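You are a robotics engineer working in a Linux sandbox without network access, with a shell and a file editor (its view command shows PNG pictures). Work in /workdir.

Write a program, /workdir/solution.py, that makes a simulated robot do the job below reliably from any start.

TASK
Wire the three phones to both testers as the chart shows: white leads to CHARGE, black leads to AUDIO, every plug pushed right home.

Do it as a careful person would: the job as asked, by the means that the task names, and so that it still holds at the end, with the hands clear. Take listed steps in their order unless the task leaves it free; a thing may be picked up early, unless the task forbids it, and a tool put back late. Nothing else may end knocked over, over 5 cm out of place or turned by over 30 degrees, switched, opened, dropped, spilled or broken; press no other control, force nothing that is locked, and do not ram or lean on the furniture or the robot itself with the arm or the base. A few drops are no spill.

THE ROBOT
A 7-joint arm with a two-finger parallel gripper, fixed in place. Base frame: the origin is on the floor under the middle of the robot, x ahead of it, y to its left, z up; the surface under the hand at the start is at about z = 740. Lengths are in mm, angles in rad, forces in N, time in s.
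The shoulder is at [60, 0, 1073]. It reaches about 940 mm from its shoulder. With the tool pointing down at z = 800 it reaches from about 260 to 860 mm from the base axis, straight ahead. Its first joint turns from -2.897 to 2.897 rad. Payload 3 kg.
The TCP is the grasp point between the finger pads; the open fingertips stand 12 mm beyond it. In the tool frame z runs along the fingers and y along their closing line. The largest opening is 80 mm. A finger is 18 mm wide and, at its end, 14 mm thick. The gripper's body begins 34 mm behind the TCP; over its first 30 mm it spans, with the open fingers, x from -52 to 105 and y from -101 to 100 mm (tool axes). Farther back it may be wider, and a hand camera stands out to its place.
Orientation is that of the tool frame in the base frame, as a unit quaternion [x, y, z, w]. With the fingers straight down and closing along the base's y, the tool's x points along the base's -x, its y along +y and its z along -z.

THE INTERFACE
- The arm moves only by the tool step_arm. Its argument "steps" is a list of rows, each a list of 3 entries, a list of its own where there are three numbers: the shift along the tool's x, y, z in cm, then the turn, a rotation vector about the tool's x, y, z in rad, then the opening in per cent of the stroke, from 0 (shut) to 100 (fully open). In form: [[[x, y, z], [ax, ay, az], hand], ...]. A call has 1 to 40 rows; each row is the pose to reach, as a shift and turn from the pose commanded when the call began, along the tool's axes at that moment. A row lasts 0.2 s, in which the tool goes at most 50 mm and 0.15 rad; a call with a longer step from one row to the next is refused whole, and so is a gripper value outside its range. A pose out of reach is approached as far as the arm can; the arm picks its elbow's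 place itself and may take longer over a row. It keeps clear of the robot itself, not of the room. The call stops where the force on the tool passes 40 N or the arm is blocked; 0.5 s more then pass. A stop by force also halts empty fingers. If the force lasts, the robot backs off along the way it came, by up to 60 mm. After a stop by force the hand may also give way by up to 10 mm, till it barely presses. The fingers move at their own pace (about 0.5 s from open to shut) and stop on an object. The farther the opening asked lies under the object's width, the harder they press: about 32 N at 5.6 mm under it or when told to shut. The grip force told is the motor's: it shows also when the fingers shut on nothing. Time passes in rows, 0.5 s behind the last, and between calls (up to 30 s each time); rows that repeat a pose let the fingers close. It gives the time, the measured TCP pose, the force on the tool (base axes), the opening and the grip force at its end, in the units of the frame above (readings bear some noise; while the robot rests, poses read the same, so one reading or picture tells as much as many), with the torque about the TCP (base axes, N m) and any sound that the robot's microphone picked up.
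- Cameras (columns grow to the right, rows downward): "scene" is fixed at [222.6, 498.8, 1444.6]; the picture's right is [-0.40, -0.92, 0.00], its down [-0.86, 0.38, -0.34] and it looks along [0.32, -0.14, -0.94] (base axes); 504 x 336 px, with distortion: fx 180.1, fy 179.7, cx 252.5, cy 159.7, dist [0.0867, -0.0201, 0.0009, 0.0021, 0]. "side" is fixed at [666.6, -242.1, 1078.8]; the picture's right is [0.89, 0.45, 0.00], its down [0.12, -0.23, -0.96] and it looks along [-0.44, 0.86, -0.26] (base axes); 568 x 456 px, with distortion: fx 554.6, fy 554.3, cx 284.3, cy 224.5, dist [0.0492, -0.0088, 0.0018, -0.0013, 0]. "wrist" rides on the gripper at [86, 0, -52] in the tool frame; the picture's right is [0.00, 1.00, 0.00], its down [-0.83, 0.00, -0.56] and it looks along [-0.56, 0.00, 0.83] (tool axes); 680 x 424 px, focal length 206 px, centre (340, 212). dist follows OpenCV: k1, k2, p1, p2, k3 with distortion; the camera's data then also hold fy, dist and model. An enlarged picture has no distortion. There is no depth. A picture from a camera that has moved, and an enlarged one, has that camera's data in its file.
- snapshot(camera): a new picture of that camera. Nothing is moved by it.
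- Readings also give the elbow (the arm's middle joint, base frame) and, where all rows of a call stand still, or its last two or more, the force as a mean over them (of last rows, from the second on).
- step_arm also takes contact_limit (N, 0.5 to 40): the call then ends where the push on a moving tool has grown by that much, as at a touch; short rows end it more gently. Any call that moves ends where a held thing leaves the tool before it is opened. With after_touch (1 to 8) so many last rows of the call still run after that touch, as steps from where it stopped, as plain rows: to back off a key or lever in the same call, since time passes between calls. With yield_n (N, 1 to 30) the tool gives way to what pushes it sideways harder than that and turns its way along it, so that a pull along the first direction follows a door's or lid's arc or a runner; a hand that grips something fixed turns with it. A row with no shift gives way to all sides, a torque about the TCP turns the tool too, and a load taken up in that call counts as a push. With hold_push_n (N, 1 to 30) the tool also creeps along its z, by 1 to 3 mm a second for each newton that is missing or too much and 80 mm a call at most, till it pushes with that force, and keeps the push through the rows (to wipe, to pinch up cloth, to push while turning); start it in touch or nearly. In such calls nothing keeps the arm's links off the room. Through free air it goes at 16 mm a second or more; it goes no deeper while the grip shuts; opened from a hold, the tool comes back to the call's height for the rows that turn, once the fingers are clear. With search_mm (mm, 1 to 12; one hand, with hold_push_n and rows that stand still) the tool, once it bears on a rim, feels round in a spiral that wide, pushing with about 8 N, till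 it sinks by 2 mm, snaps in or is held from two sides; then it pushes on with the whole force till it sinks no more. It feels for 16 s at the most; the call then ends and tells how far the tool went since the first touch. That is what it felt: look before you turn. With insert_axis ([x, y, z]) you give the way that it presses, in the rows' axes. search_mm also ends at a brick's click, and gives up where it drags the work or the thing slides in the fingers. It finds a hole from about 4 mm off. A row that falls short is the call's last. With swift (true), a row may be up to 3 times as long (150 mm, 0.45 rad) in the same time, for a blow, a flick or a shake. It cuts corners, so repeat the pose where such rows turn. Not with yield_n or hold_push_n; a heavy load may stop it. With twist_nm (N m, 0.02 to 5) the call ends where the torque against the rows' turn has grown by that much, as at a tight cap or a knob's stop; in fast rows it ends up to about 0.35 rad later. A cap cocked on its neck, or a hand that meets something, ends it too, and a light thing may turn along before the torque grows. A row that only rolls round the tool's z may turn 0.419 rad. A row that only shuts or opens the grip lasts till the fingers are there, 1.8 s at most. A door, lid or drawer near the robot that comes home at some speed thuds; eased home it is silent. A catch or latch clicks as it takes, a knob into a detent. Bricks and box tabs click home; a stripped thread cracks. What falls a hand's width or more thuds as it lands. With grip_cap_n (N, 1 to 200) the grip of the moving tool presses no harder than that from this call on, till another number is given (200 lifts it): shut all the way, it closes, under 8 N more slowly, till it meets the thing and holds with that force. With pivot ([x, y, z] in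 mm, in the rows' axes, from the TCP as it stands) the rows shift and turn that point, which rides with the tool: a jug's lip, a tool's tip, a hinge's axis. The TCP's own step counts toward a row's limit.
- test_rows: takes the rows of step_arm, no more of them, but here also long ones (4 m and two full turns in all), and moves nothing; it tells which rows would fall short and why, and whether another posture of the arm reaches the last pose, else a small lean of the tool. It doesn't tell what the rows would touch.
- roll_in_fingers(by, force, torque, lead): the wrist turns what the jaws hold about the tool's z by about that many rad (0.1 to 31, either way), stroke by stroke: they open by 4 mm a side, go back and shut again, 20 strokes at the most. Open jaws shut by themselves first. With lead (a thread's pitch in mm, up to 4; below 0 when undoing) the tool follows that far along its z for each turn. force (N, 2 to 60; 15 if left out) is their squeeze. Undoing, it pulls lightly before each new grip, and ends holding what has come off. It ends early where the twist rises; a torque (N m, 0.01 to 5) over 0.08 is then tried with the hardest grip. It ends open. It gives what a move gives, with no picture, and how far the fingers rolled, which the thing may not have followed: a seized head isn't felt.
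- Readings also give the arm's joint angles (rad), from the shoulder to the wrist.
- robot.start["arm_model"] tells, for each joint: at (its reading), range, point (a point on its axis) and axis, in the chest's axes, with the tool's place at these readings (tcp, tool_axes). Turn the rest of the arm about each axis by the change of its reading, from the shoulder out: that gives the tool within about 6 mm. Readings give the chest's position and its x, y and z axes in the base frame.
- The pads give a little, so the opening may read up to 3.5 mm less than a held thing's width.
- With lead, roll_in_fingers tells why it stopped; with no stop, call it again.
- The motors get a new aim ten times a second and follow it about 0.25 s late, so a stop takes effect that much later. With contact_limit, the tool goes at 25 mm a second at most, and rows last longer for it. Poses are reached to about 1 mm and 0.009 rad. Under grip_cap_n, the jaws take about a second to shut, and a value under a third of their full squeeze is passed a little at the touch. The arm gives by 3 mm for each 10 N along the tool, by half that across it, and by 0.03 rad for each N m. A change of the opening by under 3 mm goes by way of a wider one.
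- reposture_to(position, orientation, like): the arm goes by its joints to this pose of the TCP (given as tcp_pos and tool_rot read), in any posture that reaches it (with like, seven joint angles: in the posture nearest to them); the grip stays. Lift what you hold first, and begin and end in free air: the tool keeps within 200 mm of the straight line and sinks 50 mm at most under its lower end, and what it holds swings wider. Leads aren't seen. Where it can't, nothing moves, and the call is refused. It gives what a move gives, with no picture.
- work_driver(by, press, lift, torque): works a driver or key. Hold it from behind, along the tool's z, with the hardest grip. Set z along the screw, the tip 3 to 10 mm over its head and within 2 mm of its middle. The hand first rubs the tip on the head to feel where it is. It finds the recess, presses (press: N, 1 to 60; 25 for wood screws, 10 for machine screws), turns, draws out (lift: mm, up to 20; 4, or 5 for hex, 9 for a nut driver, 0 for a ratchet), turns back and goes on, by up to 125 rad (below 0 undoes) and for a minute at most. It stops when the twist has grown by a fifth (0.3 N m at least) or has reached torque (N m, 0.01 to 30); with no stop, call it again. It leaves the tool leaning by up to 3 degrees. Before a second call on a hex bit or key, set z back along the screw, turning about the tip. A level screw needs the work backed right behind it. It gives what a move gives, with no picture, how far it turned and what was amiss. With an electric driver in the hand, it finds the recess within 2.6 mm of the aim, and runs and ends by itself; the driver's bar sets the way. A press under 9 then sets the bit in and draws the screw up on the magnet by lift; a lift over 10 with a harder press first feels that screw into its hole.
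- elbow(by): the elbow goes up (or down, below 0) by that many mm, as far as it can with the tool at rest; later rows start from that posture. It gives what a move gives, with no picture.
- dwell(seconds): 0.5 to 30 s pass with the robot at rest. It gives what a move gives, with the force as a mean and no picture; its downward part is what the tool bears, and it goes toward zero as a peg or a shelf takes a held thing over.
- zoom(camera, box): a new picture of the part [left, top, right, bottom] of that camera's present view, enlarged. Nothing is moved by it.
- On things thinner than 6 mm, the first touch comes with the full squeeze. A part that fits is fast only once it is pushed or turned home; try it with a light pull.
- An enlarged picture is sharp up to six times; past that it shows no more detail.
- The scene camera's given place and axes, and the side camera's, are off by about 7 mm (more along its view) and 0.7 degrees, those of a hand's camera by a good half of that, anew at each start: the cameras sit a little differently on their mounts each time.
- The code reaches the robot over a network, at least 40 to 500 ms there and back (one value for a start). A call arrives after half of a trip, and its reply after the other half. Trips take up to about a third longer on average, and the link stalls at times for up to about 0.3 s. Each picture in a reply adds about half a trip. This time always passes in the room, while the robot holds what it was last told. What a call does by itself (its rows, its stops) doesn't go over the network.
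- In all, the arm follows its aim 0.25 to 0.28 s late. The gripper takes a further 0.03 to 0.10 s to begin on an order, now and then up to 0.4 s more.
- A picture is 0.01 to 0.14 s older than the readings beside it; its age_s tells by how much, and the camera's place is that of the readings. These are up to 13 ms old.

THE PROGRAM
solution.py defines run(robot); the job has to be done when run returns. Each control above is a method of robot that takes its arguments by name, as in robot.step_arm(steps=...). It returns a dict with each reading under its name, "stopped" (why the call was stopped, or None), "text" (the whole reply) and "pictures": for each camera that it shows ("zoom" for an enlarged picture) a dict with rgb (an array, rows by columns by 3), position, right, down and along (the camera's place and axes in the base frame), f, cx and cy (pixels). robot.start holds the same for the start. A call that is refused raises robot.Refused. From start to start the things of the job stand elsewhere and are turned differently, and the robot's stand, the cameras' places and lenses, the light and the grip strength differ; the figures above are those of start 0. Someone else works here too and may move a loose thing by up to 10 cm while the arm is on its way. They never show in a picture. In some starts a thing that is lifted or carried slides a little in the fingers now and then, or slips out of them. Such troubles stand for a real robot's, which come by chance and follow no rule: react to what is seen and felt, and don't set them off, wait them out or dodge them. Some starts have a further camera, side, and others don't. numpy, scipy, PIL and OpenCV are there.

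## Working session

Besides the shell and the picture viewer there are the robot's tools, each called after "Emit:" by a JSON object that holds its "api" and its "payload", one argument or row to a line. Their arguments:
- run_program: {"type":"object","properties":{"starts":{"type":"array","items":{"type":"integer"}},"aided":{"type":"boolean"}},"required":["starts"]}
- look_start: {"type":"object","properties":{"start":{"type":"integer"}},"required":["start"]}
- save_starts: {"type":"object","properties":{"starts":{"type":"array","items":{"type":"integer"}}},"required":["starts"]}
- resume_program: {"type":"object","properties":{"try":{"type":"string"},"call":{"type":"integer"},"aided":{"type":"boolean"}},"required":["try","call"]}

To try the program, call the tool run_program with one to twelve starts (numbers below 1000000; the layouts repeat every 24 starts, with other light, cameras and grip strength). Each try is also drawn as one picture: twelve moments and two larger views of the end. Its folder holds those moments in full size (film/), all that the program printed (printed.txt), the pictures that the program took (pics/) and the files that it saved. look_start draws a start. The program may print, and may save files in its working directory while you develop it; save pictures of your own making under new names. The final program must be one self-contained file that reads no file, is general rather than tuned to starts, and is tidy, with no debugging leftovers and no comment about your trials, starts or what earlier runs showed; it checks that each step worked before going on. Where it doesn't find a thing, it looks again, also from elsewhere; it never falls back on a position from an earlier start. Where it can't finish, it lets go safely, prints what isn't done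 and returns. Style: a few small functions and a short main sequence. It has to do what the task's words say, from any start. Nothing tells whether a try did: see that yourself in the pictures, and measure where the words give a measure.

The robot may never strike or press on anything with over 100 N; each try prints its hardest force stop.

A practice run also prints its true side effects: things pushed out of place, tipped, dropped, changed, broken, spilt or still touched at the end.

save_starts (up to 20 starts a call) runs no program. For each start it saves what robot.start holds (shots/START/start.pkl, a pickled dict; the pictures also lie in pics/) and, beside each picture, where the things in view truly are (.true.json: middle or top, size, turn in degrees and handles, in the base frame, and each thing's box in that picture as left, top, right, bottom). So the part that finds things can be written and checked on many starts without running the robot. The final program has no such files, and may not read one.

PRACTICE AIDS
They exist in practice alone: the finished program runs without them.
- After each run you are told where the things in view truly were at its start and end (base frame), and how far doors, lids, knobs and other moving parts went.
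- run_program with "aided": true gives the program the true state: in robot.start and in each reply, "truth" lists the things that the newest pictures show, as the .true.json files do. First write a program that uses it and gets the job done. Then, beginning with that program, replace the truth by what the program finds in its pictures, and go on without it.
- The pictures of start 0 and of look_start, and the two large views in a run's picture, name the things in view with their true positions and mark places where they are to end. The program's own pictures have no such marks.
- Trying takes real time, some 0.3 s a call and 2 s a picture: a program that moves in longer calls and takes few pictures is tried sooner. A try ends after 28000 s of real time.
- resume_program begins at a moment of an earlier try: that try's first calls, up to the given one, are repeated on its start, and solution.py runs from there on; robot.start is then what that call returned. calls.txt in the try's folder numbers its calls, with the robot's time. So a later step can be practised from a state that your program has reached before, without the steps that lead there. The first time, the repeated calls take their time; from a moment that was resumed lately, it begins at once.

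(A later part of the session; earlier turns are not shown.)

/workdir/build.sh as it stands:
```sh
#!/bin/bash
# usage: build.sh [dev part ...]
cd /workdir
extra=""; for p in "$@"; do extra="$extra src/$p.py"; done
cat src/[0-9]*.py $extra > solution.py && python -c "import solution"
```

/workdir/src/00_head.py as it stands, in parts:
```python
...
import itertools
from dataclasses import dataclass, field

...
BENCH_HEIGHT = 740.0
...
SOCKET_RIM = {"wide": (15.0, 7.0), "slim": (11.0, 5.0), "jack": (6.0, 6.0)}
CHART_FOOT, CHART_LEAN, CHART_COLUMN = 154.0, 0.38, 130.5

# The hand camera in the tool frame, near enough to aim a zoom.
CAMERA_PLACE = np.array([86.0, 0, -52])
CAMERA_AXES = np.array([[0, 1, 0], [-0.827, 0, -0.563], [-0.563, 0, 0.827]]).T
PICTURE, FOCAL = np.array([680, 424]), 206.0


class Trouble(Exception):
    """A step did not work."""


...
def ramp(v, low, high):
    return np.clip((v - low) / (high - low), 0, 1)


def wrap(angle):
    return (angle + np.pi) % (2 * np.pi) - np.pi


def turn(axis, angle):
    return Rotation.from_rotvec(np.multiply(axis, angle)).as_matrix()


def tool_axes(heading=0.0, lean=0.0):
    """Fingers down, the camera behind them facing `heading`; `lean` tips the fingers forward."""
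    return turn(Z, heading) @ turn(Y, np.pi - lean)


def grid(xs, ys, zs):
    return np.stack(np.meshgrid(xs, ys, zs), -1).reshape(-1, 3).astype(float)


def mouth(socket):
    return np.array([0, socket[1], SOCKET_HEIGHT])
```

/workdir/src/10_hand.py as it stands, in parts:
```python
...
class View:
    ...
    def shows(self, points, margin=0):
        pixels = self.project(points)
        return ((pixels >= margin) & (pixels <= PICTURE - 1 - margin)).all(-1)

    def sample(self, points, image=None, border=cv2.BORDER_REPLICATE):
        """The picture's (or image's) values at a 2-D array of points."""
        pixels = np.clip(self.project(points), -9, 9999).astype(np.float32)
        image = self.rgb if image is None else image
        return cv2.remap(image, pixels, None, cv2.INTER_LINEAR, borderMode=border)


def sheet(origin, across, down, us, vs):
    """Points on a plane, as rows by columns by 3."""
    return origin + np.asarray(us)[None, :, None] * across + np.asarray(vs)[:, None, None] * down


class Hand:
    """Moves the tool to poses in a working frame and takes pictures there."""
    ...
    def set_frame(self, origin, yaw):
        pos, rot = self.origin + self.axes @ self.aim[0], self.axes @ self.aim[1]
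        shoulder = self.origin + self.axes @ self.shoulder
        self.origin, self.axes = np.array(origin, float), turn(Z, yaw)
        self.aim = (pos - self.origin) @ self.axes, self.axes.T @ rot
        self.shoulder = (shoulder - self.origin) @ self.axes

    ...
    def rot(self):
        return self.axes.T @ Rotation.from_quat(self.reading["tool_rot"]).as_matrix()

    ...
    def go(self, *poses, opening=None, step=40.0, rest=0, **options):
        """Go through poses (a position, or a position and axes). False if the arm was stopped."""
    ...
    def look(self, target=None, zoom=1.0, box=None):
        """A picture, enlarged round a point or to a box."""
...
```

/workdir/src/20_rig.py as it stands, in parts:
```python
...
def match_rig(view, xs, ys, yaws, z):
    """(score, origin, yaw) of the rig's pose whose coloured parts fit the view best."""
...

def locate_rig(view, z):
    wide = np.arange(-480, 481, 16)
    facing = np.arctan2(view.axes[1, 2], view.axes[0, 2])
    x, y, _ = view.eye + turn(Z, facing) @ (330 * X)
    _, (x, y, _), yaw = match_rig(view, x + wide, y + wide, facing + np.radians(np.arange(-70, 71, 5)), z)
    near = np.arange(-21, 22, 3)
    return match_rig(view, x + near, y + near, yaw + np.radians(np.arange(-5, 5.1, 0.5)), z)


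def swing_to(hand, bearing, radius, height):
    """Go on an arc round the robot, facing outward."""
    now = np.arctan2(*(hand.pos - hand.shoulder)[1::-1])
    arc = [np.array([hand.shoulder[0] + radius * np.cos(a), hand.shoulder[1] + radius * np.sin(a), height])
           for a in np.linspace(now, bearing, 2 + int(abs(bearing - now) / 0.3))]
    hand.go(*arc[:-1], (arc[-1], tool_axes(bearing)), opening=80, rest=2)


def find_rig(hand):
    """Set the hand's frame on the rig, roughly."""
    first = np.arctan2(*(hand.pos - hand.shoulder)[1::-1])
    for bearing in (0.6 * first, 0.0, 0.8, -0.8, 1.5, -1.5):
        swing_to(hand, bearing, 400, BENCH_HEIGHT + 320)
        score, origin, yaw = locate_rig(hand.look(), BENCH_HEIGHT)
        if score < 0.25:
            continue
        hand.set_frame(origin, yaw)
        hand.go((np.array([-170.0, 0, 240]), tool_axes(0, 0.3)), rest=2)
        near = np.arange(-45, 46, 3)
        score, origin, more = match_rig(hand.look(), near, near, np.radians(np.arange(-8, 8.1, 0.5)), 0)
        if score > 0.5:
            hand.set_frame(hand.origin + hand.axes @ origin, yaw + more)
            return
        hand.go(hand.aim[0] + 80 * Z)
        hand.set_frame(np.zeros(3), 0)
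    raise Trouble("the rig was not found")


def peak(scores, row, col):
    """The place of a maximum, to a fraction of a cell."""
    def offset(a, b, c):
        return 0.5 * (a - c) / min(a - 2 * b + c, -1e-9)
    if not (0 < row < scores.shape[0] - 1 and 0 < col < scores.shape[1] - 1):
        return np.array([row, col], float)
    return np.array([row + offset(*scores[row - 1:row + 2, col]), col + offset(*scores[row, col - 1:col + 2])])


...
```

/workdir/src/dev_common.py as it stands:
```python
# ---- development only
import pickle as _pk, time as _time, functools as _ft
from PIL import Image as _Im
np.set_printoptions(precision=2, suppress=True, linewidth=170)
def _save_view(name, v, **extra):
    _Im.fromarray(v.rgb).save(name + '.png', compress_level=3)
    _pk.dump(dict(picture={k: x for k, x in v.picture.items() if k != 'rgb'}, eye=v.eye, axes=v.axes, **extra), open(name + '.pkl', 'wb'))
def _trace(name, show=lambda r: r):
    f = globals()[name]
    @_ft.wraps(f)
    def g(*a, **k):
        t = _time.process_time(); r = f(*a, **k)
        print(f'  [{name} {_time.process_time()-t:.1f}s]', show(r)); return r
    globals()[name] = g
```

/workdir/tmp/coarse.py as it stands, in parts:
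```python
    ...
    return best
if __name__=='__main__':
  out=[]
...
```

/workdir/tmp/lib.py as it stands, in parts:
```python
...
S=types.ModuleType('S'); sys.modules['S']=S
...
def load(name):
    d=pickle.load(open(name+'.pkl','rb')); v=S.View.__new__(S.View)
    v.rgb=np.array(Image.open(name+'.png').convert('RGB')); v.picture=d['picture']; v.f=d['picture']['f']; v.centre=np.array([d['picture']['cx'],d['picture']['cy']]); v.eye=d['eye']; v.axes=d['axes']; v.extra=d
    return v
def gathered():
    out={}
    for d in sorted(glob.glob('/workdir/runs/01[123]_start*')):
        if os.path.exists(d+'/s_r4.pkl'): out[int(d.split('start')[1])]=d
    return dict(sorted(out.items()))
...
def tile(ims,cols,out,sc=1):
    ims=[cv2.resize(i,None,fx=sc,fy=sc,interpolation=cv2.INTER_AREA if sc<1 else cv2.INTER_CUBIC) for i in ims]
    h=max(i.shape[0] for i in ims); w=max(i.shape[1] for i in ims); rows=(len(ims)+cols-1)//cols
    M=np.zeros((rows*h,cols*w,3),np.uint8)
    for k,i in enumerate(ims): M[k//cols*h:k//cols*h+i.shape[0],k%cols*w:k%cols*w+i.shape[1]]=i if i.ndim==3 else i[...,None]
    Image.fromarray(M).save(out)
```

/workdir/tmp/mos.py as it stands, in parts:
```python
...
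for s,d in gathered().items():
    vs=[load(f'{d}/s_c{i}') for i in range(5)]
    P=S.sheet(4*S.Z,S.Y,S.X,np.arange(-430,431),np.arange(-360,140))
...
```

View /workdir/tmp/a.png

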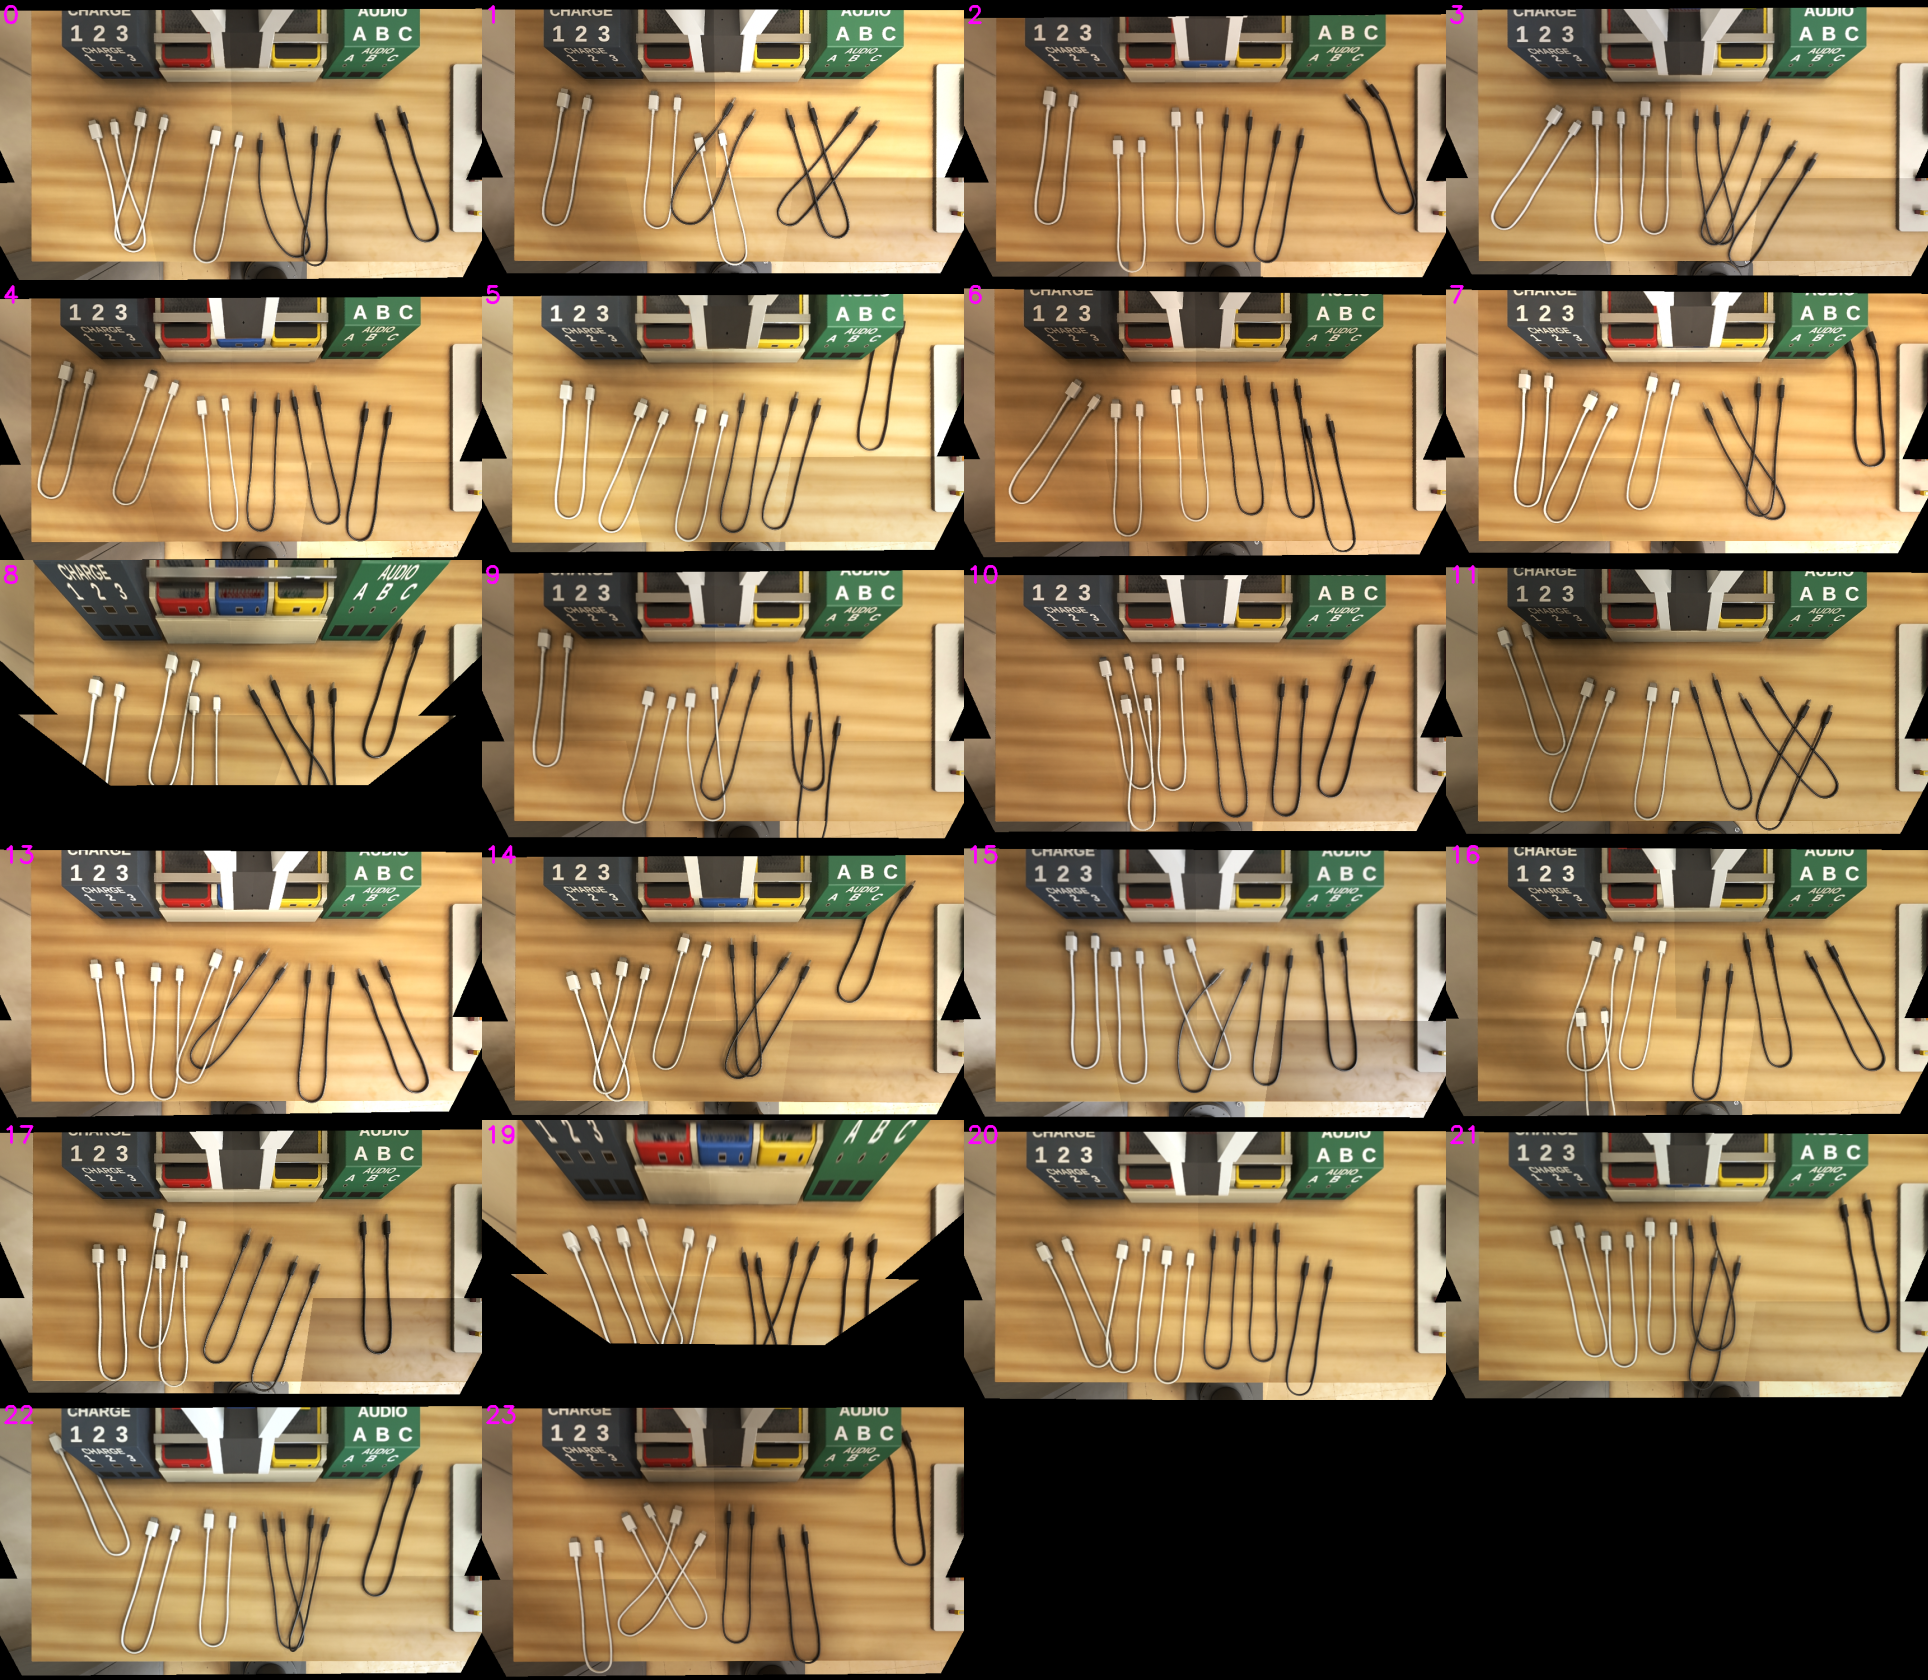

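```bash
cd /workdir; python - <<'E'
s=open('src/20_rig.py').read()
old=s[s.index('def locate_rig'):s.index('def swing_to')]
new='''def locate_rig(view, z):
    wide = np.arange(-480, 481, 12)
    facing = np.arctan2(view.axes[1, 2], view.axes[0, 2])
    x, y, _ = view.eye + turn(Z, facing) @ (330 * X)
    _, (x, y, _), yaw = match_rig(view, x + wide, y + wide, facing + np.radians(np.arange(-70, 71, 5)), z)
    near = np.arange(-21, 22, 3)
    return match_rig(view, x + near, y + near, yaw + np.radians(np.arange(-5, 5.1, 0.5)), z)


'''
s=s.replace(old,new)
old=s[s.index('def find_rig'):s.index('def peak')]
new='''def find_rig(hand):
    """Set the hand's frame on the rig, roughly: look from before it until the estimate settles."""
    first = np.arctan2(*(hand.pos - hand.shoulder)[1::-1])
    for bearing in (0.6 * first, 0.0, 0.8, -0.8, 1.5, -1.5):
        swing_to(hand, bearing, 420, BENCH_HEIGHT + 320)
        score, origin, yaw = locate_rig(hand.look(), BENCH_HEIGHT)
        for _ in range(4):
            if score < 0.25:
                break
            hand.set_frame(origin, yaw)
            hand.go((np.array([-130.0, 0, 260]), tool_axes(0, 0.15)), rest=2)
            score, shift, more = locate_rig(hand.look(), 0)
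            origin, yaw = hand.origin + hand.axes @ shift, yaw + more
            if score > 0.5 and np.linalg.norm(shift) < 25 and abs(more) < 0.08:
                hand.set_frame(origin, yaw)
                return
        hand.set_frame(np.zeros(3), 0)
    raise Trouble("the rig was not found")


'''
s=s.replace(old,new)
open('src/20_rig.py','w').write(s)
E
cat >> src/dev_common.py <<'E'
_logf=None
def _log(*a):
    global _logf
    if _logf is None: _logf=open('log.txt','w')
    print(*a,file=_logf,flush=True)
_ncall=[0]
class _Spy:
    def __init__(s,robot): s._r=robot; s.start=robot.start; s.Refused=robot.Refused; s.hand=None; s.truth=robot.start.get('truth')
    def __getattr__(s,name):
        f=getattr(s._r,name)
        def g(**k):
            r=f(**k); _ncall[0]+=1
            if r.get('truth'): s.truth=r['truth']
            if name not in('zoom','snapshot','test_rows') and s.hand:
                h=s.hand; old=h.reading; h.reading=r
                o={a:b for a,b in k.items() if a not in('steps','position','orientation')}
                hd=np.degrees(np.arctan2(h.rot[0,1]*-1,h.rot[1,1]))
                _log(f"{_ncall[0]} t{r['clock']:.0f} {name[:6]} n{len(k.get('steps',[]))} {o or ''} pos {np.round(h.pos,1)} h{hd:.0f} F {np.round(h.force,1)} gap {h.gap} J {np.round(r['joint angles'],1)} {r['stopped'] or ''} {r.get('sound') or ''}")
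                if r['stopped'] and 'contact' not in str(r['stopped']) or 'search_mm' in k or 'heard' in r['text']: _log('   TEXT',r['text'][:400].replace('\n',' | '))
                h.reading=old
            return r
        return g
_Hand_init=Hand.__init__
def _init(self,robot):
    spy=_Spy(robot); spy.hand=self; _Hand_init(self,spy)
Hand.__init__=_init
E
./build.sh dev_common dev_gather
```

```text
(no output)
```

Emit:
{"api": "run_program", "payload": {
  "starts": [8,12,18,22]
}}

```text
start 8: the program ran to its end; ended at 53 s after 31 calls; force stops 0; side effects: none; picture: runs/013_start8/film.png
truly, at the start (base frame, mm): white usb lead middle [487.0, -106.0, 742.0]; wide white plug middle [577.0, -195.0, 744.0], turned -145.0 degrees; slim white plug middle [543.0, -220.0, 743.0], turned -145.0 degrees; white usb lead middle [330.0, -223.0, 742.0]; wide white plug middle [431.0, -299.0, 744.0], turned -138.0 degrees; slim white plug middle [403.0, -327.0, 743.0], turned -136.0 degrees; white usb lead middle [425.0, -229.0, 742.0]; wide white plug middle [511.0, -322.0, 744.0], turned -146.0 degrees; slim white plug middle [477.0, -345.0, 743.0], turned -148.0 degrees; black audio lead middle [237.0, -368.0, 744.0]; black plug middle [367.0, -386.0, 744.0], turned -106.0 degrees; black plug middle [353.0, -424.0, 744.0], turned -113.0 degrees; black audio lead middle [189.0, -383.0, 742.0]; black plug middle [294.0, -457.0, 744.0], turned -128.0 degrees; black plug middle [269.0, -487.0, 744.0], turned -134.0 degrees; black audio lead middle [187.0, -547.0, 742.0]
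truly, at the end (base frame, mm): white usb lead middle [487.0, -106.0, 742.0]; wide white plug middle [577.0, -195.0, 744.0], turned -145.0 degrees; slim white plug middle [543.0, -220.0, 743.0], turned -145.0 degrees; white usb lead middle [330.0, -223.0, 742.0]; wide white plug middle [431.0, -299.0, 744.0], turned -138.0 degrees; slim white plug middle [403.0, -327.0, 743.0], turned -136.0 degrees; white usb lead middle [425.0, -229.0, 742.0]; wide white plug middle [511.0, -322.0, 744.0], turned -146.0 degrees; slim white plug middle [477.0, -345.0, 743.0], turned -148.0 degrees; black audio lead middle [237.0, -368.0, 744.0]; black plug middle [367.0, -386.0, 744.0], turned -106.0 degrees; black plug middle [353.0, -424.0, 744.0], turned -113.0 degrees; black audio lead middle [189.0, -383.0, 742.0]; black plug middle [294.0, -457.0, 744.0], turned -128.0 degrees; black plug middle [269.0, -487.0, 744.0], turned -134.0 degrees; black audio lead middle [187.0, -547.0, 742.0]
  [match_rig 2.8s] 0.74
  [match_rig 0.1s] 0.82
  [match_rig 3.5s] 0.77
  [match_rig 0.1s] 0.8
fine [ 456.21 -441.15  739.88] -44.9203058445283 [0.7  3.3  0.61] [-0.25  0.18  0.17] shoulder [-592.13   32.38  333.22]
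  [best_order 0.0s] 3.7
  [best_order 0.0s] 0.88
  [best_order 0.0s] 0.91
[(166.0, 89.0), (230.0, 3.0), (198.0, -83.0), (-198.0, 62.0), (-230.0, -24.0), (-166.0, -110.0)]
real 72.75897073745728

start 12: the program ran to its end; ended at 49 s after 31 calls; force stops 0; side effects: none; picture: runs/013_start12/film.png
truly, at the start (base frame, mm): white usb lead middle [301.0, 462.0, 744.0]; wide white plug middle [360.0, 574.0, 744.0], turned -39.0 degrees; slim white plug middle [393.0, 550.0, 744.0], turned -36.0 degrees; white usb lead middle [343.0, 524.0, 745.0]; wide white plug middle [409.0, 629.0, 744.0], turned -43.0 degrees; slim white plug middle [440.0, 601.0, 743.0], turned -43.0 degrees; white usb lead middle [365.0, 495.0, 743.0]; wide white plug middle [464.0, 575.0, 744.0], turned -61.0 degrees; slim white plug middle [483.0, 538.0, 743.0], turned -58.0 degrees; black audio lead middle [420.0, 386.0, 742.0]; black plug middle [507.0, 482.0, 744.0], turned -51.0 degrees; black plug middle [533.0, 450.0, 744.0], turned -51.0 degrees; black audio lead middle [486.0, 334.0, 742.0]; black plug middle [580.0, 423.0, 744.0], turned -56.0 degrees; black plug middle [604.0, 389.0, 744.0], turned -56.0 degrees; black audio lead middle [613.0, 230.0, 742.0]
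truly, at the end (base frame, mm): white usb lead middle [301.0, 462.0, 744.0]; wide white plug middle [360.0, 574.0, 744.0], turned -39.0 degrees; slim white plug middle [393.0, 550.0, 744.0], turned -36.0 degrees; white usb lead middle [343.0, 524.0, 745.0]; wide white plug middle [409.0, 629.0, 744.0], turned -43.0 degrees; slim white plug middle [440.0, 601.0, 743.0], turned -43.0 degrees; white usb lead middle [365.0, 495.0, 743.0]; wide white plug middle [464.0, 575.0, 744.0], turned -61.0 degrees; slim white plug middle [483.0, 538.0, 743.0], turned -58.0 degrees; black audio lead middle [420.0, 386.0, 742.0]; black plug middle [507.0, 482.0, 744.0], turned -51.0 degrees; black plug middle [533.0, 450.0, 744.0], turned -51.0 degrees; black audio lead middle [486.0, 334.0, 742.0]; black plug middle [580.0, 423.0, 744.0], turned -56.0 degrees; black plug middle [604.0, 389.0, 744.0], turned -56.0 degrees; black audio lead middle [613.0, 230.0, 742.0]
  [match_rig 2.8s] 0.61
  [match_rig 0.1s] 0.72
  [match_rig 3.3s] 0.74
  [match_rig 0.1s] 0.89
fine [547.87 561.94 740.27] 44.99192758240965 [-7.   -1.57 -1.62] [-0.12  0.31 -0.12] shoulder [-742.25  -52.55  332.63]
  [best_order 0.0s] 3.41
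  [best_order 0.0s] 0.85
  [best_order 0.0s] 0.97
[(166.0, 89.0), (230.0, 3.0), (198.0, -83.0), (-198.0, 62.0), (-230.0, -24.0), (-166.0, -110.0)]
real 71.61552047729492

start 18: the program ran to its end; ended at 58 s after 33 calls; force stops 0; side effects: none; picture: runs/013_start18/film.png
truly, at the start (base frame, mm): white usb lead middle [153.0, 640.0, 742.0]; wide white plug middle [249.0, 724.0, 744.0], turned -59.0 degrees; slim white plug middle [271.0, 688.0, 743.0], turned -59.0 degrees; white usb lead middle [245.0, 475.0, 742.0]; wide white plug middle [328.0, 570.0, 744.0], turned -51.0 degrees; slim white plug middle [355.0, 538.0, 743.0], turned -51.0 degrees; white usb lead middle [299.0, 369.0, 742.0]; wide white plug middle [357.0, 482.0, 744.0], turned -37.0 degrees; slim white plug middle [391.0, 457.0, 743.0], turned -37.0 degrees; black audio lead middle [361.0, 339.0, 742.0]; black plug middle [442.0, 440.0, 744.0], turned -48.0 degrees; black plug middle [470.0, 409.0, 744.0], turned -48.0 degrees; black audio lead middle [410.0, 250.0, 742.0]; black plug middle [473.0, 365.0, 744.0], turned -38.0 degrees; black plug middle [506.0, 338.0, 744.0], turned -39.0 degrees; black audio lead middle [418.0, 174.0, 743.0]
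truly, at the end (base frame, mm): white usb lead middle [153.0, 640.0, 742.0]; wide white plug middle [249.0, 724.0, 744.0], turned -59.0 degrees; slim white plug middle [271.0, 688.0, 743.0], turned -59.0 degrees; white usb lead middle [245.0, 475.0, 742.0]; wide white plug middle [328.0, 570.0, 744.0], turned -51.0 degrees; slim white plug middle [355.0, 538.0, 743.0], turned -51.0 degrees; white usb lead middle [299.0, 369.0, 742.0]; wide white plug middle [357.0, 482.0, 744.0], turned -37.0 degrees; slim white plug middle [391.0, 457.0, 743.0], turned -37.0 degrees; black audio lead middle [361.0, 339.0, 742.0]; black plug middle [442.0, 440.0, 744.0], turned -48.0 degrees; black plug middle [470.0, 409.0, 744.0], turned -48.0 degrees; black audio lead middle [410.0, 250.0, 742.0]; black plug middle [473.0, 365.0, 744.0], turned -38.0 degrees; black plug middle [506.0, 338.0, 744.0], turned -39.0 degrees; black audio lead middle [418.0, 174.0, 743.0]
  [match_rig 2.9s] 0.38
  [match_rig 0.1s] 0.43
  [match_rig 3.5s] 0.82
  [match_rig 0.1s] 0.9
  [match_rig 3.1s] 0.74
  [match_rig 0.1s] 0.92
fine [477.36 490.81 739.97] 45.03623210933931 [-2.19 -2.63 -5.83] [ 0.22  0.11 -0.21] shoulder [-642.21  -51.39  332.73]
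  [best_order 0.0s] 4.71
  [best_order 0.0s] 0.85
  [best_order 0.0s] 0.94
[(166.0, 89.0), (230.0, 3.0), (198.0, -83.0), (-198.0, 62.0), (-230.0, -24.0), (-166.0, -110.0)]
real 83.47341775894165

start 22: the program ran to its end; ended at 55 s after 31 calls; force stops 0; side effects: none; picture: runs/013_start22/film.png
truly, at the start (base frame, mm): white usb lead middle [746.0, -158.0, 742.0]; white usb lead middle [565.0, -96.0, 742.0]; wide white plug middle [645.0, -195.0, 744.0], turned -151.0 degrees; slim white plug middle [609.0, -216.0, 743.0], turned -151.0 degrees; white usb lead middle [486.0, -195.0, 742.0]; wide white plug middle [584.0, -276.0, 744.0], turned -139.0 degrees; slim white plug middle [552.0, -304.0, 743.0], turned -139.0 degrees; black audio lead middle [395.0, -278.0, 742.0]; black plug middle [509.0, -343.0, 744.0], turned -127.0 degrees; black plug middle [487.0, -366.0, 744.0], turned -130.0 degrees; black audio lead middle [372.0, -304.0, 753.0]; black plug middle [455.0, -407.0, 744.0], turned -136.0 degrees; black plug middle [426.0, -414.0, 744.0], turned -137.0 degrees; black audio lead middle [331.0, -475.0, 742.0]; black plug middle [412.0, -577.0, 744.0], turned -150.0 degrees; black plug middle [376.0, -597.0, 744.0], turned -150.0 degrees
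truly, at the end (base frame, mm): white usb lead middle [746.0, -158.0, 742.0]; white usb lead middle [565.0, -96.0, 742.0]; wide white plug middle [645.0, -195.0, 744.0], turned -151.0 degrees; slim white plug middle [609.0, -216.0, 743.0], turned -151.0 degrees; white usb lead middle [486.0, -195.0, 742.0]; wide white plug middle [584.0, -276.0, 744.0], turned -139.0 degrees; slim white plug middle [552.0, -304.0, 743.0], turned -139.0 degrees; black audio lead middle [395.0, -278.0, 742.0]; black plug middle [509.0, -343.0, 744.0], turned -127.0 degrees; black plug middle [487.0, -366.0, 744.0], turned -130.0 degrees; black audio lead middle [372.0, -304.0, 753.0]; black plug middle [455.0, -407.0, 744.0], turned -136.0 degrees; black plug middle [426.0, -414.0, 744.0], turned -137.0 degrees; black audio lead middle [331.0, -475.0, 742.0]; black plug middle [412.0, -577.0, 744.0], turned -150.0 degrees; black plug middle [376.0, -597.0, 744.0], turned -150.0 degrees
  [match_rig 2.8s] 0.62
  [match_rig 0.1s] 0.8
  [match_rig 3.2s] 0.74
  [match_rig 0.1s] 0.79
fine [ 597.41 -371.28  740.33] -45.027520426685726 [-0.19  4.25  0.4 ] [-0.18  0.18 -0.18] shoulder [-642.7  -117.71  332.67]
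  [best_order 0.0s] 4.26
  [best_order 0.0s] 0.92
  [best_order 0.0s] 1.03
[(166.0, 89.0), (230.0, 3.0), (198.0, -83.0), (-198.0, 62.0), (-230.0, -24.0), (-166.0, -110.0)]
real 77.24036383628845
```

```bash
cd /workdir; cat runs/013_start8/log.txt runs/013_start22/log.txt | cut -c1-420; python - <<'E'
import pickle
d=pickle.load(open('/workdir/shots/0/start.pkl','rb')); print(d.keys()); print(d['arm_model'])
E
```

```text
1 t4 step_a n14  pos [ 331.4 -320.2 1059.8] h-50 F [0.3 0.5 0.3] gap 80.0 J [-1.3 -0.4  0.4  2.5  0.2  1.  -0.2]  
3 t9 step_a n4  pos [-130.9    0.2  259.9] h-0 F [ 0.9  0.4 -0.7] gap 80.0 J [-1.3 -0.3  0.4  2.6  0.2  0.7 -0.2]  
5 t16 step_a n10  pos [-69.7 197.2  80.1] h0 F [ 0.4  0.1 -0.6] gap 80.0 J [-0.8  0.4  0.2  2.2 -1.8  0.2  1.9]  
7 t19 step_a n9  pos [-62.5 148.   90. ] h34 F [-0.  -0.1  0.1] gap 80.0 J [-1.4  0.5  0.7  2.3 -0.7  0.4  0.1]  
9 t23 step_a n12  pos [-65.6  85.5  90.3] h-29 F [ 0.1 -0.3 -0.1] gap 80.0 J [-1.2  0.4  0.5  2.3 -0.6  0.4  1. ]  
11 t27 step_a n12  pos [-63.7 -88.8  90. ] h31 F [-0.3 -0.1  0. ] gap 80.0 J [-1.7  0.5  0.7  2.2 -0.6  0.6 -0.4]  
13 t30 step_a n12  pos [ -64.2 -150.1   90. ] h-32 F [-0.  -0.  -0.1] gap 80.0 J [-1.6  0.5  0.5  2.2 -0.4  0.6  0.5]  
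15 t34 step_a n9  pos [ -70.7 -198.    80. ] h-0 F [-0.1 -0.2  0. ] gap 80.0 J [-1.7  0.5  0.3  2.4 -0.8 -0.2  0.1]  
17 t38 step_a n9  pos [-200.8   -0.1  160.7] h-0 F [-0.4  0.9 -0.2] gap 80.0 J [-1.4 -0.1  0.2  2.9 -1.  -0.2  0.7]  
19 t43 step_a n9  pos [-131.2    0.4  231.7] h0 F [-0.2  0.1  0.4] gap 0.0 J [-0.4  0.  -0.4  2.3 -0.   1.1 -0.1]  
25 t49 step_a n8  pos [-131.  -170.8  233. ] h0 F [ 0.  -0.4 -0. ] gap 0.0 J [-0.6  0.2 -0.6  2.1 -0.   1.1 -0.4]  
1 t3 step_a n12  pos [ 418.2 -220.  1060.8] h-31 F [-0.   0.1  0. ] gap 80.2 J [-0.8 -0.4  0.2  2.5  0.1  1.  -0.1]  
3 t9 step_a n5  pos [-129.7   -0.7  259.7] h-0 F [ 0.7  0.4 -0.3] gap 80.2 J [-0.9 -0.1  0.3  2.4 -0.   0.7  0.3]  
5 t16 step_a n10  pos [-69.4 199.1  79.2] h0 F [ 0.3  0.3 -0.1] gap 80.2 J [-0.3  0.6 -0.1  2.  -1.1  0.2  1.5]  
7 t19 step_a n9  pos [-61.  147.7  90.2] h34 F [-0.  0.  0.] gap 80.2 J [-0.9  0.7  0.6  2.  -0.6  0.5  0.2]  
9 t23 step_a n12  pos [-65.9  84.7  90.8] h-29 F [ 0.3 -0.3 -0.1] gap 80.2 J [-0.8  0.5  0.3  2.  -0.5  0.6  1.2]  
11 t28 step_a n12  pos [-65.4 -90.6  89.7] h31 F [0.1 0.1 0. ] gap 80.2 J [-1.3  0.5  0.6  2.1 -0.5  0.6 -0.2]  
13 t32 step_a n12  pos [ -64.3 -150.2   90.8] h-31 F [-0.1 -0.   0.2] gap 80.2 J [-1.2  0.5  0.3  2.1 -0.3  0.6  0.7]  
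15 t35 step_a n9  pos [ -71.  -198.3   80.4] h0 F [-0.1 -0.2  0.5] gap 80.2 J [-1.   0.5 -0.1  2.3 -0.8 -0.3  0.5]  
17 t40 step_a n9  pos [-200.2    2.4  159.3] h0 F [-0.2 -0.2 -0. ] gap 80.2 J [ 0.9  0.2 -1.4  2.8  0.1 -0.1  0.3]  
19 t44 step_a n9  pos [-131.3    0.1  233.3] h-0 F [-0.4 -0.1  0.3] gap 0.0 J [ 1.5 -0.4 -2.   2.  -0.3  1.2  0.5]  
25 t51 step_a n8  pos [-129.3 -169.6  232.9] h-0 F [ 0.  -0.4  0.2] gap 0.0 J [ 1.2 -0.4 -2.   2.1 -0.3  1.2  0.2]  
dict_keys(['stopped', 'text', 'clock', 'tcp_pos', 'tool_rot', 'force', 'moment', 'finger_gap', 'gripper_force', 'joint angles', 'elbow', 'chest position', 'chest axes', 'pictures', 'arm_model'])
{'at': [0.61366, -0.21485, 0.01117, 2.38796, 0.00279, 0.96831, 0.62291], 'range': [[-2.86234, 2.86234], [-1.72788, 1.72788], [-2.86234, 2.86234], [0.10472, 3.03687], [-2.86234, 2.86234], [-0.57596, 3.12414], [-3.64774, 2.07694]], 'point': [[60.0, 0.0, 0.0], [60.0, 0.0, 0.0], [4.9, -38.8, 308.7], [70.3, 8.4, 326.3], [365.1, 220.4, 176.7], [365.1, 220.4, 176.7], [436.6, 271.8, 69.7]], 'axis': [[0.0, 0.0, 1.0], [-0.5759, 0.8175, 0.0], [-0.1743, -0.1228, 0.977], [-0.5848, 0.8112, -0.0024], [0.6692, 0.4807, -0.5666], [-0.5834, 0.8122, 0.0], [0.0001, 0.0, -1.0]], 'slides': [False, False, False, False, False, False, False], 'tcp': [436.6, 271.8, -30.3], 'tool_axes': [[-1.0, 0.0, -0.0001], [0.0, 1.0, 0.0], [0.0001, 0.0, -1.0]]}
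```

```bash
cd /workdir; python - <<'E'
s=open('src/00_head.py').read()
s=s.replace('''CHART_FOOT, CHART_LEAN, CHART_COLUMN = 154.0, 0.38, 130.5
''','''CHART_FOOT, CHART_LEAN, CHART_COLUMN = 154.0, 0.38, 130.5
RIG_BOXES = np.array([[(0, 145, 0), (116, 251, 70)], [(0, -251, 0), (116, -145, 70)],
                      [(-4, -145, 0), (160, 145, 30)], [(0, -145, 0), (160, 145, 45)],
                      [(33, -145, 0), (46, 145, 54)], [(150, -185, 0), (260, 185, 270)]], float)

# The leads' build: a plug's body (length, width, height), its metal tip's length and its colour.
Build = namedtuple("Build", "length width height tip colour")
BUILDS = {"wide": Build(24, 16, 8, 9, "white"), "slim": Build(21, 12, 6, 7, "white"),
          "jack": Build(22, 8, 8, 14, "black")}
BOOT, CABLE_LENGTH = 8.0, 430.0
''').replace('from dataclasses import','from collections import namedtuple\nfrom dataclasses import')
s=s.replace('''def mouth(socket):''','''def towards(heading):
    return np.stack([np.cos(heading), np.sin(heading)], -1)


def mouth(socket):''')
open('src/00_head.py','w').write(s)
E
cat > src/30_leads.py <<'E'
# ---------------------------------------------------------------- plugs and cables

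@dataclass(eq=False)
class Plug:
    """A plug on the bench: the middle of its body's front, and its cable as far as it was traced."""
    kind: str
    front: np.ndarray
    heading: float
    score: float = 0.0
    cable: np.ndarray = None

    def behind(self, distance):
        return self.front - distance * towards(self.heading)

    @property
    def root(self):
        return self.behind(BUILDS[self.kind].length + BOOT)

    def matches(self, other, distance=10, angle=0.3):
        return (self.kind == other.kind and np.linalg.norm(self.front - other.front) < distance
                and abs(wrap(self.heading - other.heading)) < angle)


class TopView:
    """Maps of how white and how black things stand out from the bench, on a level plane."""

    def __init__(self, low, high, cell, z=4.0):
        self.low, self.cell, self.z = np.array(low, float), cell, z
        self.points = sheet(z * Z, X, Y, np.arange(low[0], high[0], cell), np.arange(low[1], high[1], cell))
        shape = self.points.shape[:2]
        self.maps = {name: np.zeros(shape, np.float32) for name in ("white", "black", "seen", "wood")}
        self.slant = np.zeros((*shape, 2), np.float32)

    def add(self, view):
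        """Fill in what this view shows and no earlier one did."""
        shown = view.shows(self.points).astype(np.uint8)
        for low, high in RIG_BOXES:
            corners = grid(*zip(low, high)).clip(None, [np.inf, np.inf, view.eye[2] - 30]).clip([-999, -999, self.z])
            shadow = view.eye + (corners - view.eye) * (view.eye[2] - self.z) / (view.eye[2] - corners[:, 2:])
            cv2.fillConvexPoly(shown, cv2.convexHull(((shadow[:, :2] - self.low) / self.cell).astype(np.int32)), 0)
        new = (shown > 0) & (self.maps["seen"] == 0)
        if not new.any():
            return self
        rgb = view.sample(self.points, border=cv2.BORDER_REFLECT)
        bench = np.median(rgb[shown > 0], axis=0)
        rough = np.where(shown[..., None] > 0, rgb, np.nan).astype(np.float32)
        nearest = ndimage.distance_transform_edt(shown == 0, return_distances=False, return_indices=True)
        rough = rgb[tuple(np.clip(2 * n - i, 0, k - 1) for n, i, k in zip(nearest, np.indices(shown.shape), shown.shape))]
        rough = cv2.medianBlur(cv2.resize(rough, None, fx=self.cell / 2, fy=self.cell / 2, interpolation=cv2.INTER_AREA), 31)
        ground = cv2.resize(rough, shown.shape[::-1]).astype(np.float32) + 4
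        r, _, b = cv2.split((rgb + np.float32(4)) / ground)
        found = {"white": ramp(b, 1.15, 1.6) * ramp(b / r, 1.1, 1.35), "black": ramp(r, 0.62, 0.36),
                 "wood": ramp(ground[..., 0] / ground[..., 2], 1.25, 1.45), "seen": shown}
        for name, values in found.items():
            self.maps[name][new] = values[new]
        self.slant[new] = (self.points[new] - view.eye)[:, :2] / (view.eye[2] - self.z)
        return self

    def at(self, image, points):
        """The values of a map (or its name) at an array of points."""
        image = self.maps[image] if isinstance(image, str) else image
        cells = ((points - self.low) / self.cell).astype(np.float32)
        flat = cells.reshape(-1, 2)
        flat = np.resize(flat, (len(flat) // 1000 + 1, 1000, 2))
        values = cv2.remap(image, flat, None, cv2.INTER_LINEAR).reshape(-1, *image.shape[2:])
        return values[:cells.size // 2].reshape(*cells.shape[:-1], *image.shape[2:])


def plug_scores(top, kind, fronts, headings, margin):
    """How well a plug's outline fits at each pose: filled `margin` inside it, empty that far outside."""
    build = BUILDS[kind]
    ahead, left = towards(headings), towards(headings + np.pi / 2)
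    bulge = 0.3 * build.height * top.at(top.slant, fronts)
    grow_u, grow_v = abs((bulge * ahead).sum(1))[:, None], abs((bulge * left).sum(1))[:, None]

    def mean(us, vs, du=0, dv=0, image=build.colour):
        u, v = (a.ravel() for a in np.meshgrid(us, vs))
        u, v = u + du * grow_u, v + dv * np.sign(v) * grow_v
        return top.at(image, fronts[:, None] + u[..., None] * ahead[:, None] + v[..., None] * left[:, None]).mean(1)

    half, back = build.width / 2, -build.length
    along, across = np.linspace(back + 3, -3, 6), [-half + 1.5, half - 1.5]
    body = mean(along, [-half + margin, 0, half - margin], 0, 1)
    sides = mean(along, [-half - margin, half + margin], 0, 1)
    nose = mean([-margin], across + [0], 1) - mean([margin, 3.5], across, 1)
    shoulders = [-max(half - 1.5, 4.2), max(half - 1.5, 4.2)]
    tail = mean([back + margin], across, -1) - mean([back - margin, back - 5], shoulders, -1, 1)
    stub = mean(back - np.array([2, 6, 10, 14, 18]), [0])
    beyond = mean(build.tip + np.array([2, 5, 8]), [-1.5, 1.5], 1)
    return np.sqrt(stub) * body * (0.45 * (body - sides) + 0.3 * nose + 0.25 * tail - 0.2 * beyond).clip(0)


def fit_plug(top, plug, shifts, turns, margin):
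    """The best pose on a grid of shifts and turns about the plug's middle."""
    poses = grid(shifts, shifts, turns)
    half, headings = BUILDS[plug.kind].length / 2, plug.heading + poses[:, 2]
    fronts = plug.behind(half) + poses[:, :2] + half * towards(headings)
    scores = plug_scores(top, plug.kind, fronts, headings, margin)
    best = scores.argmax()
    return Plug(plug.kind, fronts[best], wrap(headings[best]), scores[best], plug.cable)


def find_plugs(top, colour):
    """Likely plugs of a colour, the best first."""
    mass = cv2.GaussianBlur(top.maps[colour] * top.maps["wood"], (0, 0), 3.5 / top.cell)
    found = []
    for spot in top.points[(mass == ndimage.maximum_filter(mass, 7)) & (mass > 0.55)][:, :2]:
        for kind in (k for k, build in BUILDS.items() if build.colour == colour):
            plug = Plug(kind, spot + [BUILDS[kind].length / 2, 0], 0.0)
            plug = fit_plug(top, plug, np.arange(-6, 7, 2), np.arange(-np.pi, np.pi, 0.15), 1.8)
            found.append(fit_plug(top, plug, np.arange(-3, 3.1, 0.75), np.arange(-0.12, 0.13, 0.04), 1.6))
    plugs = []
    for plug in sorted(found, key=lambda p: -p.score):
        if plug.score > 0.2 and all(np.linalg.norm(plug.behind(11) - p.behind(11)) > 12 for p in plugs):
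            plugs.append(plug)
    return plugs


E
cat > tmp/det.py <<'E'
from lib import *
def survey(d,side=True):
    top=S.TopView((-400,-430),(150,430),1.0)
    for i in (3,4,1,0,2): top.add(load(f'{d}/s_c{i}'))
    if side: top.add(load(f'{d}/s_r4')); top.add(load(f'{d}/s_r3'))
    return top
def draw(top,plugs,sc=1):
    m=top.maps; im=np.full((*m['seen'].shape,3),128,np.float32)
    im+=127*m['white'][...,None]-128*m['black'][...,None]; im[m['seen']==0]=(90,90,130); im[...,0]+=30*(1-m['wood'])
    im=np.ascontiguousarray(im.clip(0,255).astype(np.uint8).transpose(1,0,2)[::-1,::-1])
    if sc!=1: im=cv2.resize(im,None,fx=sc,fy=sc)
    H,W=m['seen'].shape[::-1]
    def px(p): c=(np.asarray(p)-top.low)/top.cell; return np.stack([(W-0.5-c[...,1])*sc,(H-0.5-c[...,0])*sc],-1).round().astype(np.int32)
    for k,p in enumerate(plugs):
        b=S.BUILDS[p.kind]; u=S.towards(p.heading); v=S.towards(p.heading+np.pi/2)
        c=[p.front+a*u+w*v for a,w in((0,b.width/2),(b.tip,0),(0,-b.width/2),(-b.length,-b.width/2),(-b.length,b.width/2))]
        col={'wide':(255,0,0),'slim':(0,0,255),'jack':(0,255,0)}[p.kind]
        cv2.polylines(im,[px(np.array(c))],True,col,1)
        cv2.putText(im,f'{p.score*100:.0f}',tuple(px(p.behind(-20)+[0,12]).tolist()),0,0.55,(255,255,0),2)
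        if p.cable is not None: cv2.polylines(im,[px(p.cable)],False,[(255,0,0),(0,255,0),(0,200,255),(255,0,255),(255,160,0),(0,0,255)][k%6],1)
    return im
if __name__=='__main__':
    ims=[]
    for s,d in gathered().items():
        if sys.argv[1:] and str(s) not in sys.argv[1:]: continue
        t=time.time(); top=survey(d); t1=time.time(); W=S.find_plugs(top,'white'); B=S.find_plugs(top,'black')
        print(s,f'{t1-t:.1f} {time.time()-t1:.1f}',[f'{p.kind[0]}{p.score*100:.0f}' for p in W],[f'{p.score*100:.0f}' for p in B])
        im=draw(top,W+B); cv2.putText(im,str(s),(5,40),0,1.4,(255,0,255),3); ims.append(im)
    tile(ims,4 if len(ims)>6 else 2,'/workdir/tmp/a.png',0.56 if len(ims)>6 else 1)
E
python tmp/det.py
```

```text
0 2.7 1.7 ['w100', 's100', 's96', 'w96', 's96', 'w95', 's73', 's37', 's28', 's28', 's24', 'w21'] ['90', '90', '88', '85', '84', '83', '55', '36', '22', '20']
1 2.5 1.3 ['s100', 's99', 'w98', 's92', 'w89', 'w70', 's68'] ['83', '80', '79', '74', '68', '66', '36', '33', '30', '27', '24', '24', '21', '20']
2 2.6 1.4 ['s100', 'w100', 's100', 'w98', 's97', 'w86', 's61', 's37', 's31'] ['89', '88', '88', '88', '84', '82', '50', '44', '43']
3 2.6 1.1 ['w96', 'w95', 's94', 's91', 's88', 'w87', 's63', 's25'] ['93', '86', '83', '82', '78', '76', '35', '35', '34', '33', '32', '31']
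4 2.7 1.1 ['s100', 'w100', 's99', 'w99', 'w81', 's78', 's66', 's42', 's31', 's23'] ['94', '89', '88', '86', '78', '78', '34', '29', '25', '24']
5 2.9 1.3 ['w98', 's97', 's96', 'w96', 'w95', 's93', 's38', 's24'] ['87', '87', '85', '80', '76', '58', '35', '28', '27', '24', '22']
6 2.5 1.4 ['w100', 's100', 's99', 'w97', 'w93', 's92', 's70', 's50', 's44', 's28'] ['92', '90', '85', '84', '81', '61', '29', '26', '25', '25', '23', '22']
7 2.7 1.5 ['s99', 's98', 'w97', 'w96', 's90', 'w87', 's58', 's35', 'w22'] ['94', '93', '90', '89', '88', '73', '30', '29', '27', '22']
8 3.4 1.6 ['s100', 'w100', 's100', 'w100', 's99', 'w99', 's63', 's25'] ['91', '90', '89', '85', '79', '71', '52', '28', '27', '26', '25', '25', '24', '23', '23', '21', '21', '20']
9 2.8 1.1 ['w100', 's100', 's100', 'w100', 's94', 'w89', 's63', 's51', 's39'] ['93', '89', '88', '88', '74', '70', '40', '31', '27', '23', '21', '21']
10 2.7 1.9 ['s100', 'w99', 's99', 'w98', 'w96', 's94', 's49', 's27', 's25'] ['88', '87', '84', '84', '83', '74', '39', '33', '29', '28', '27', '23', '22', '22']
11 2.6 1.5 ['s100', 's96', 'w96', 'w94', 's79', 's71', 's65', 's45', 's31'] ['92', '85', '84', '83', '66', '64', '37', '32', '31', '31', '31', '30', '30', '26', '22', '20']
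12 2.5 1.9 ['w100', 's100', 's99', 's99', 'w98', 'w88', 's67', 's38', 's32', 's31', 'w22', 's20'] ['89', '88', '84', '84', '82', '82', '24', '23', '22', '20']
13 2.8 1.8 ['s100', 's99', 'w98', 'w95', 's94', 'w93', 's49', 's31', 's20'] ['90', '90', '82', '80', '79', '70', '35', '24', '23']
14 2.8 2.5 ['s99', 's99', 'w98', 'w97', 's96', 'w93', 's56', 's30', 's28', 's23', 's22', 'w21', 's21', 's20'] ['90', '89', '78', '76', '75', '75', '41', '39', '36', '35', '34', '34', '28', '28', '26', '24']
15 3.3 1.0 ['s100', 'w100', 'w99', 's99', 's99', 'w86', 's37'] ['93', '91', '88', '84', '72', '53', '32', '26']
16 3.4 1.6 ['s100', 'w100', 's100', 's99', 'w98', 'w91', 's70', 's50', 's32', 's26', 's26'] ['90', '87', '86', '85', '84', '83', '28', '24', '23', '21']
17 3.2 1.4 ['s100', 'w100', 's99', 's98', 'w98', 'w94', 's51', 's28', 's25', 's22'] ['93', '83', '82', '81', '76', '75', '61', '28', '24', '20']
18 3.4 1.9 ['s100', 'w100', 'w100', 's100', 's98', 'w96', 's53'] ['92', '91', '90', '89', '79', '77', '50', '44', '38', '24', '24', '21']
19 3.3 1.4 ['s88', 's86', 's86', 'w81', 'w80', 'w74', 's43', 's21'] ['90', '86', '84', '80', '75', '72', '60', '58', '40', '33', '24', '22', '22', '21', '21', '20']
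20 3.3 1.1 ['s100', 'w100', 'w100', 's99', 's95', 'w93', 's62', 's35', 's34', 's26', 's25'] ['92', '91', '91', '88', '87', '82', '35']
21 3.4 1.4 ['s98', 's97', 'w97', 's96', 'w96', 'w92', 's63', 'w30', 's28', 's23'] ['94', '92', '88', '87', '83', '70', '37', '37', '37', '30', '27', '21']
22 3.2 1.1 ['s99', 's98', 'w97', 'w95', 'w69', 's56'] ['95', '92', '88', '87', '76', '68', '30', '30', '29', '21']
23 3.5 1.6 ['s100', 'w100', 'w99', 's98', 'w95', 's95', 's65', 's52', 's24'] ['91', '90', '89', '88', '87', '77', '70', '29', '28', '26', '24', '23', '22']
```

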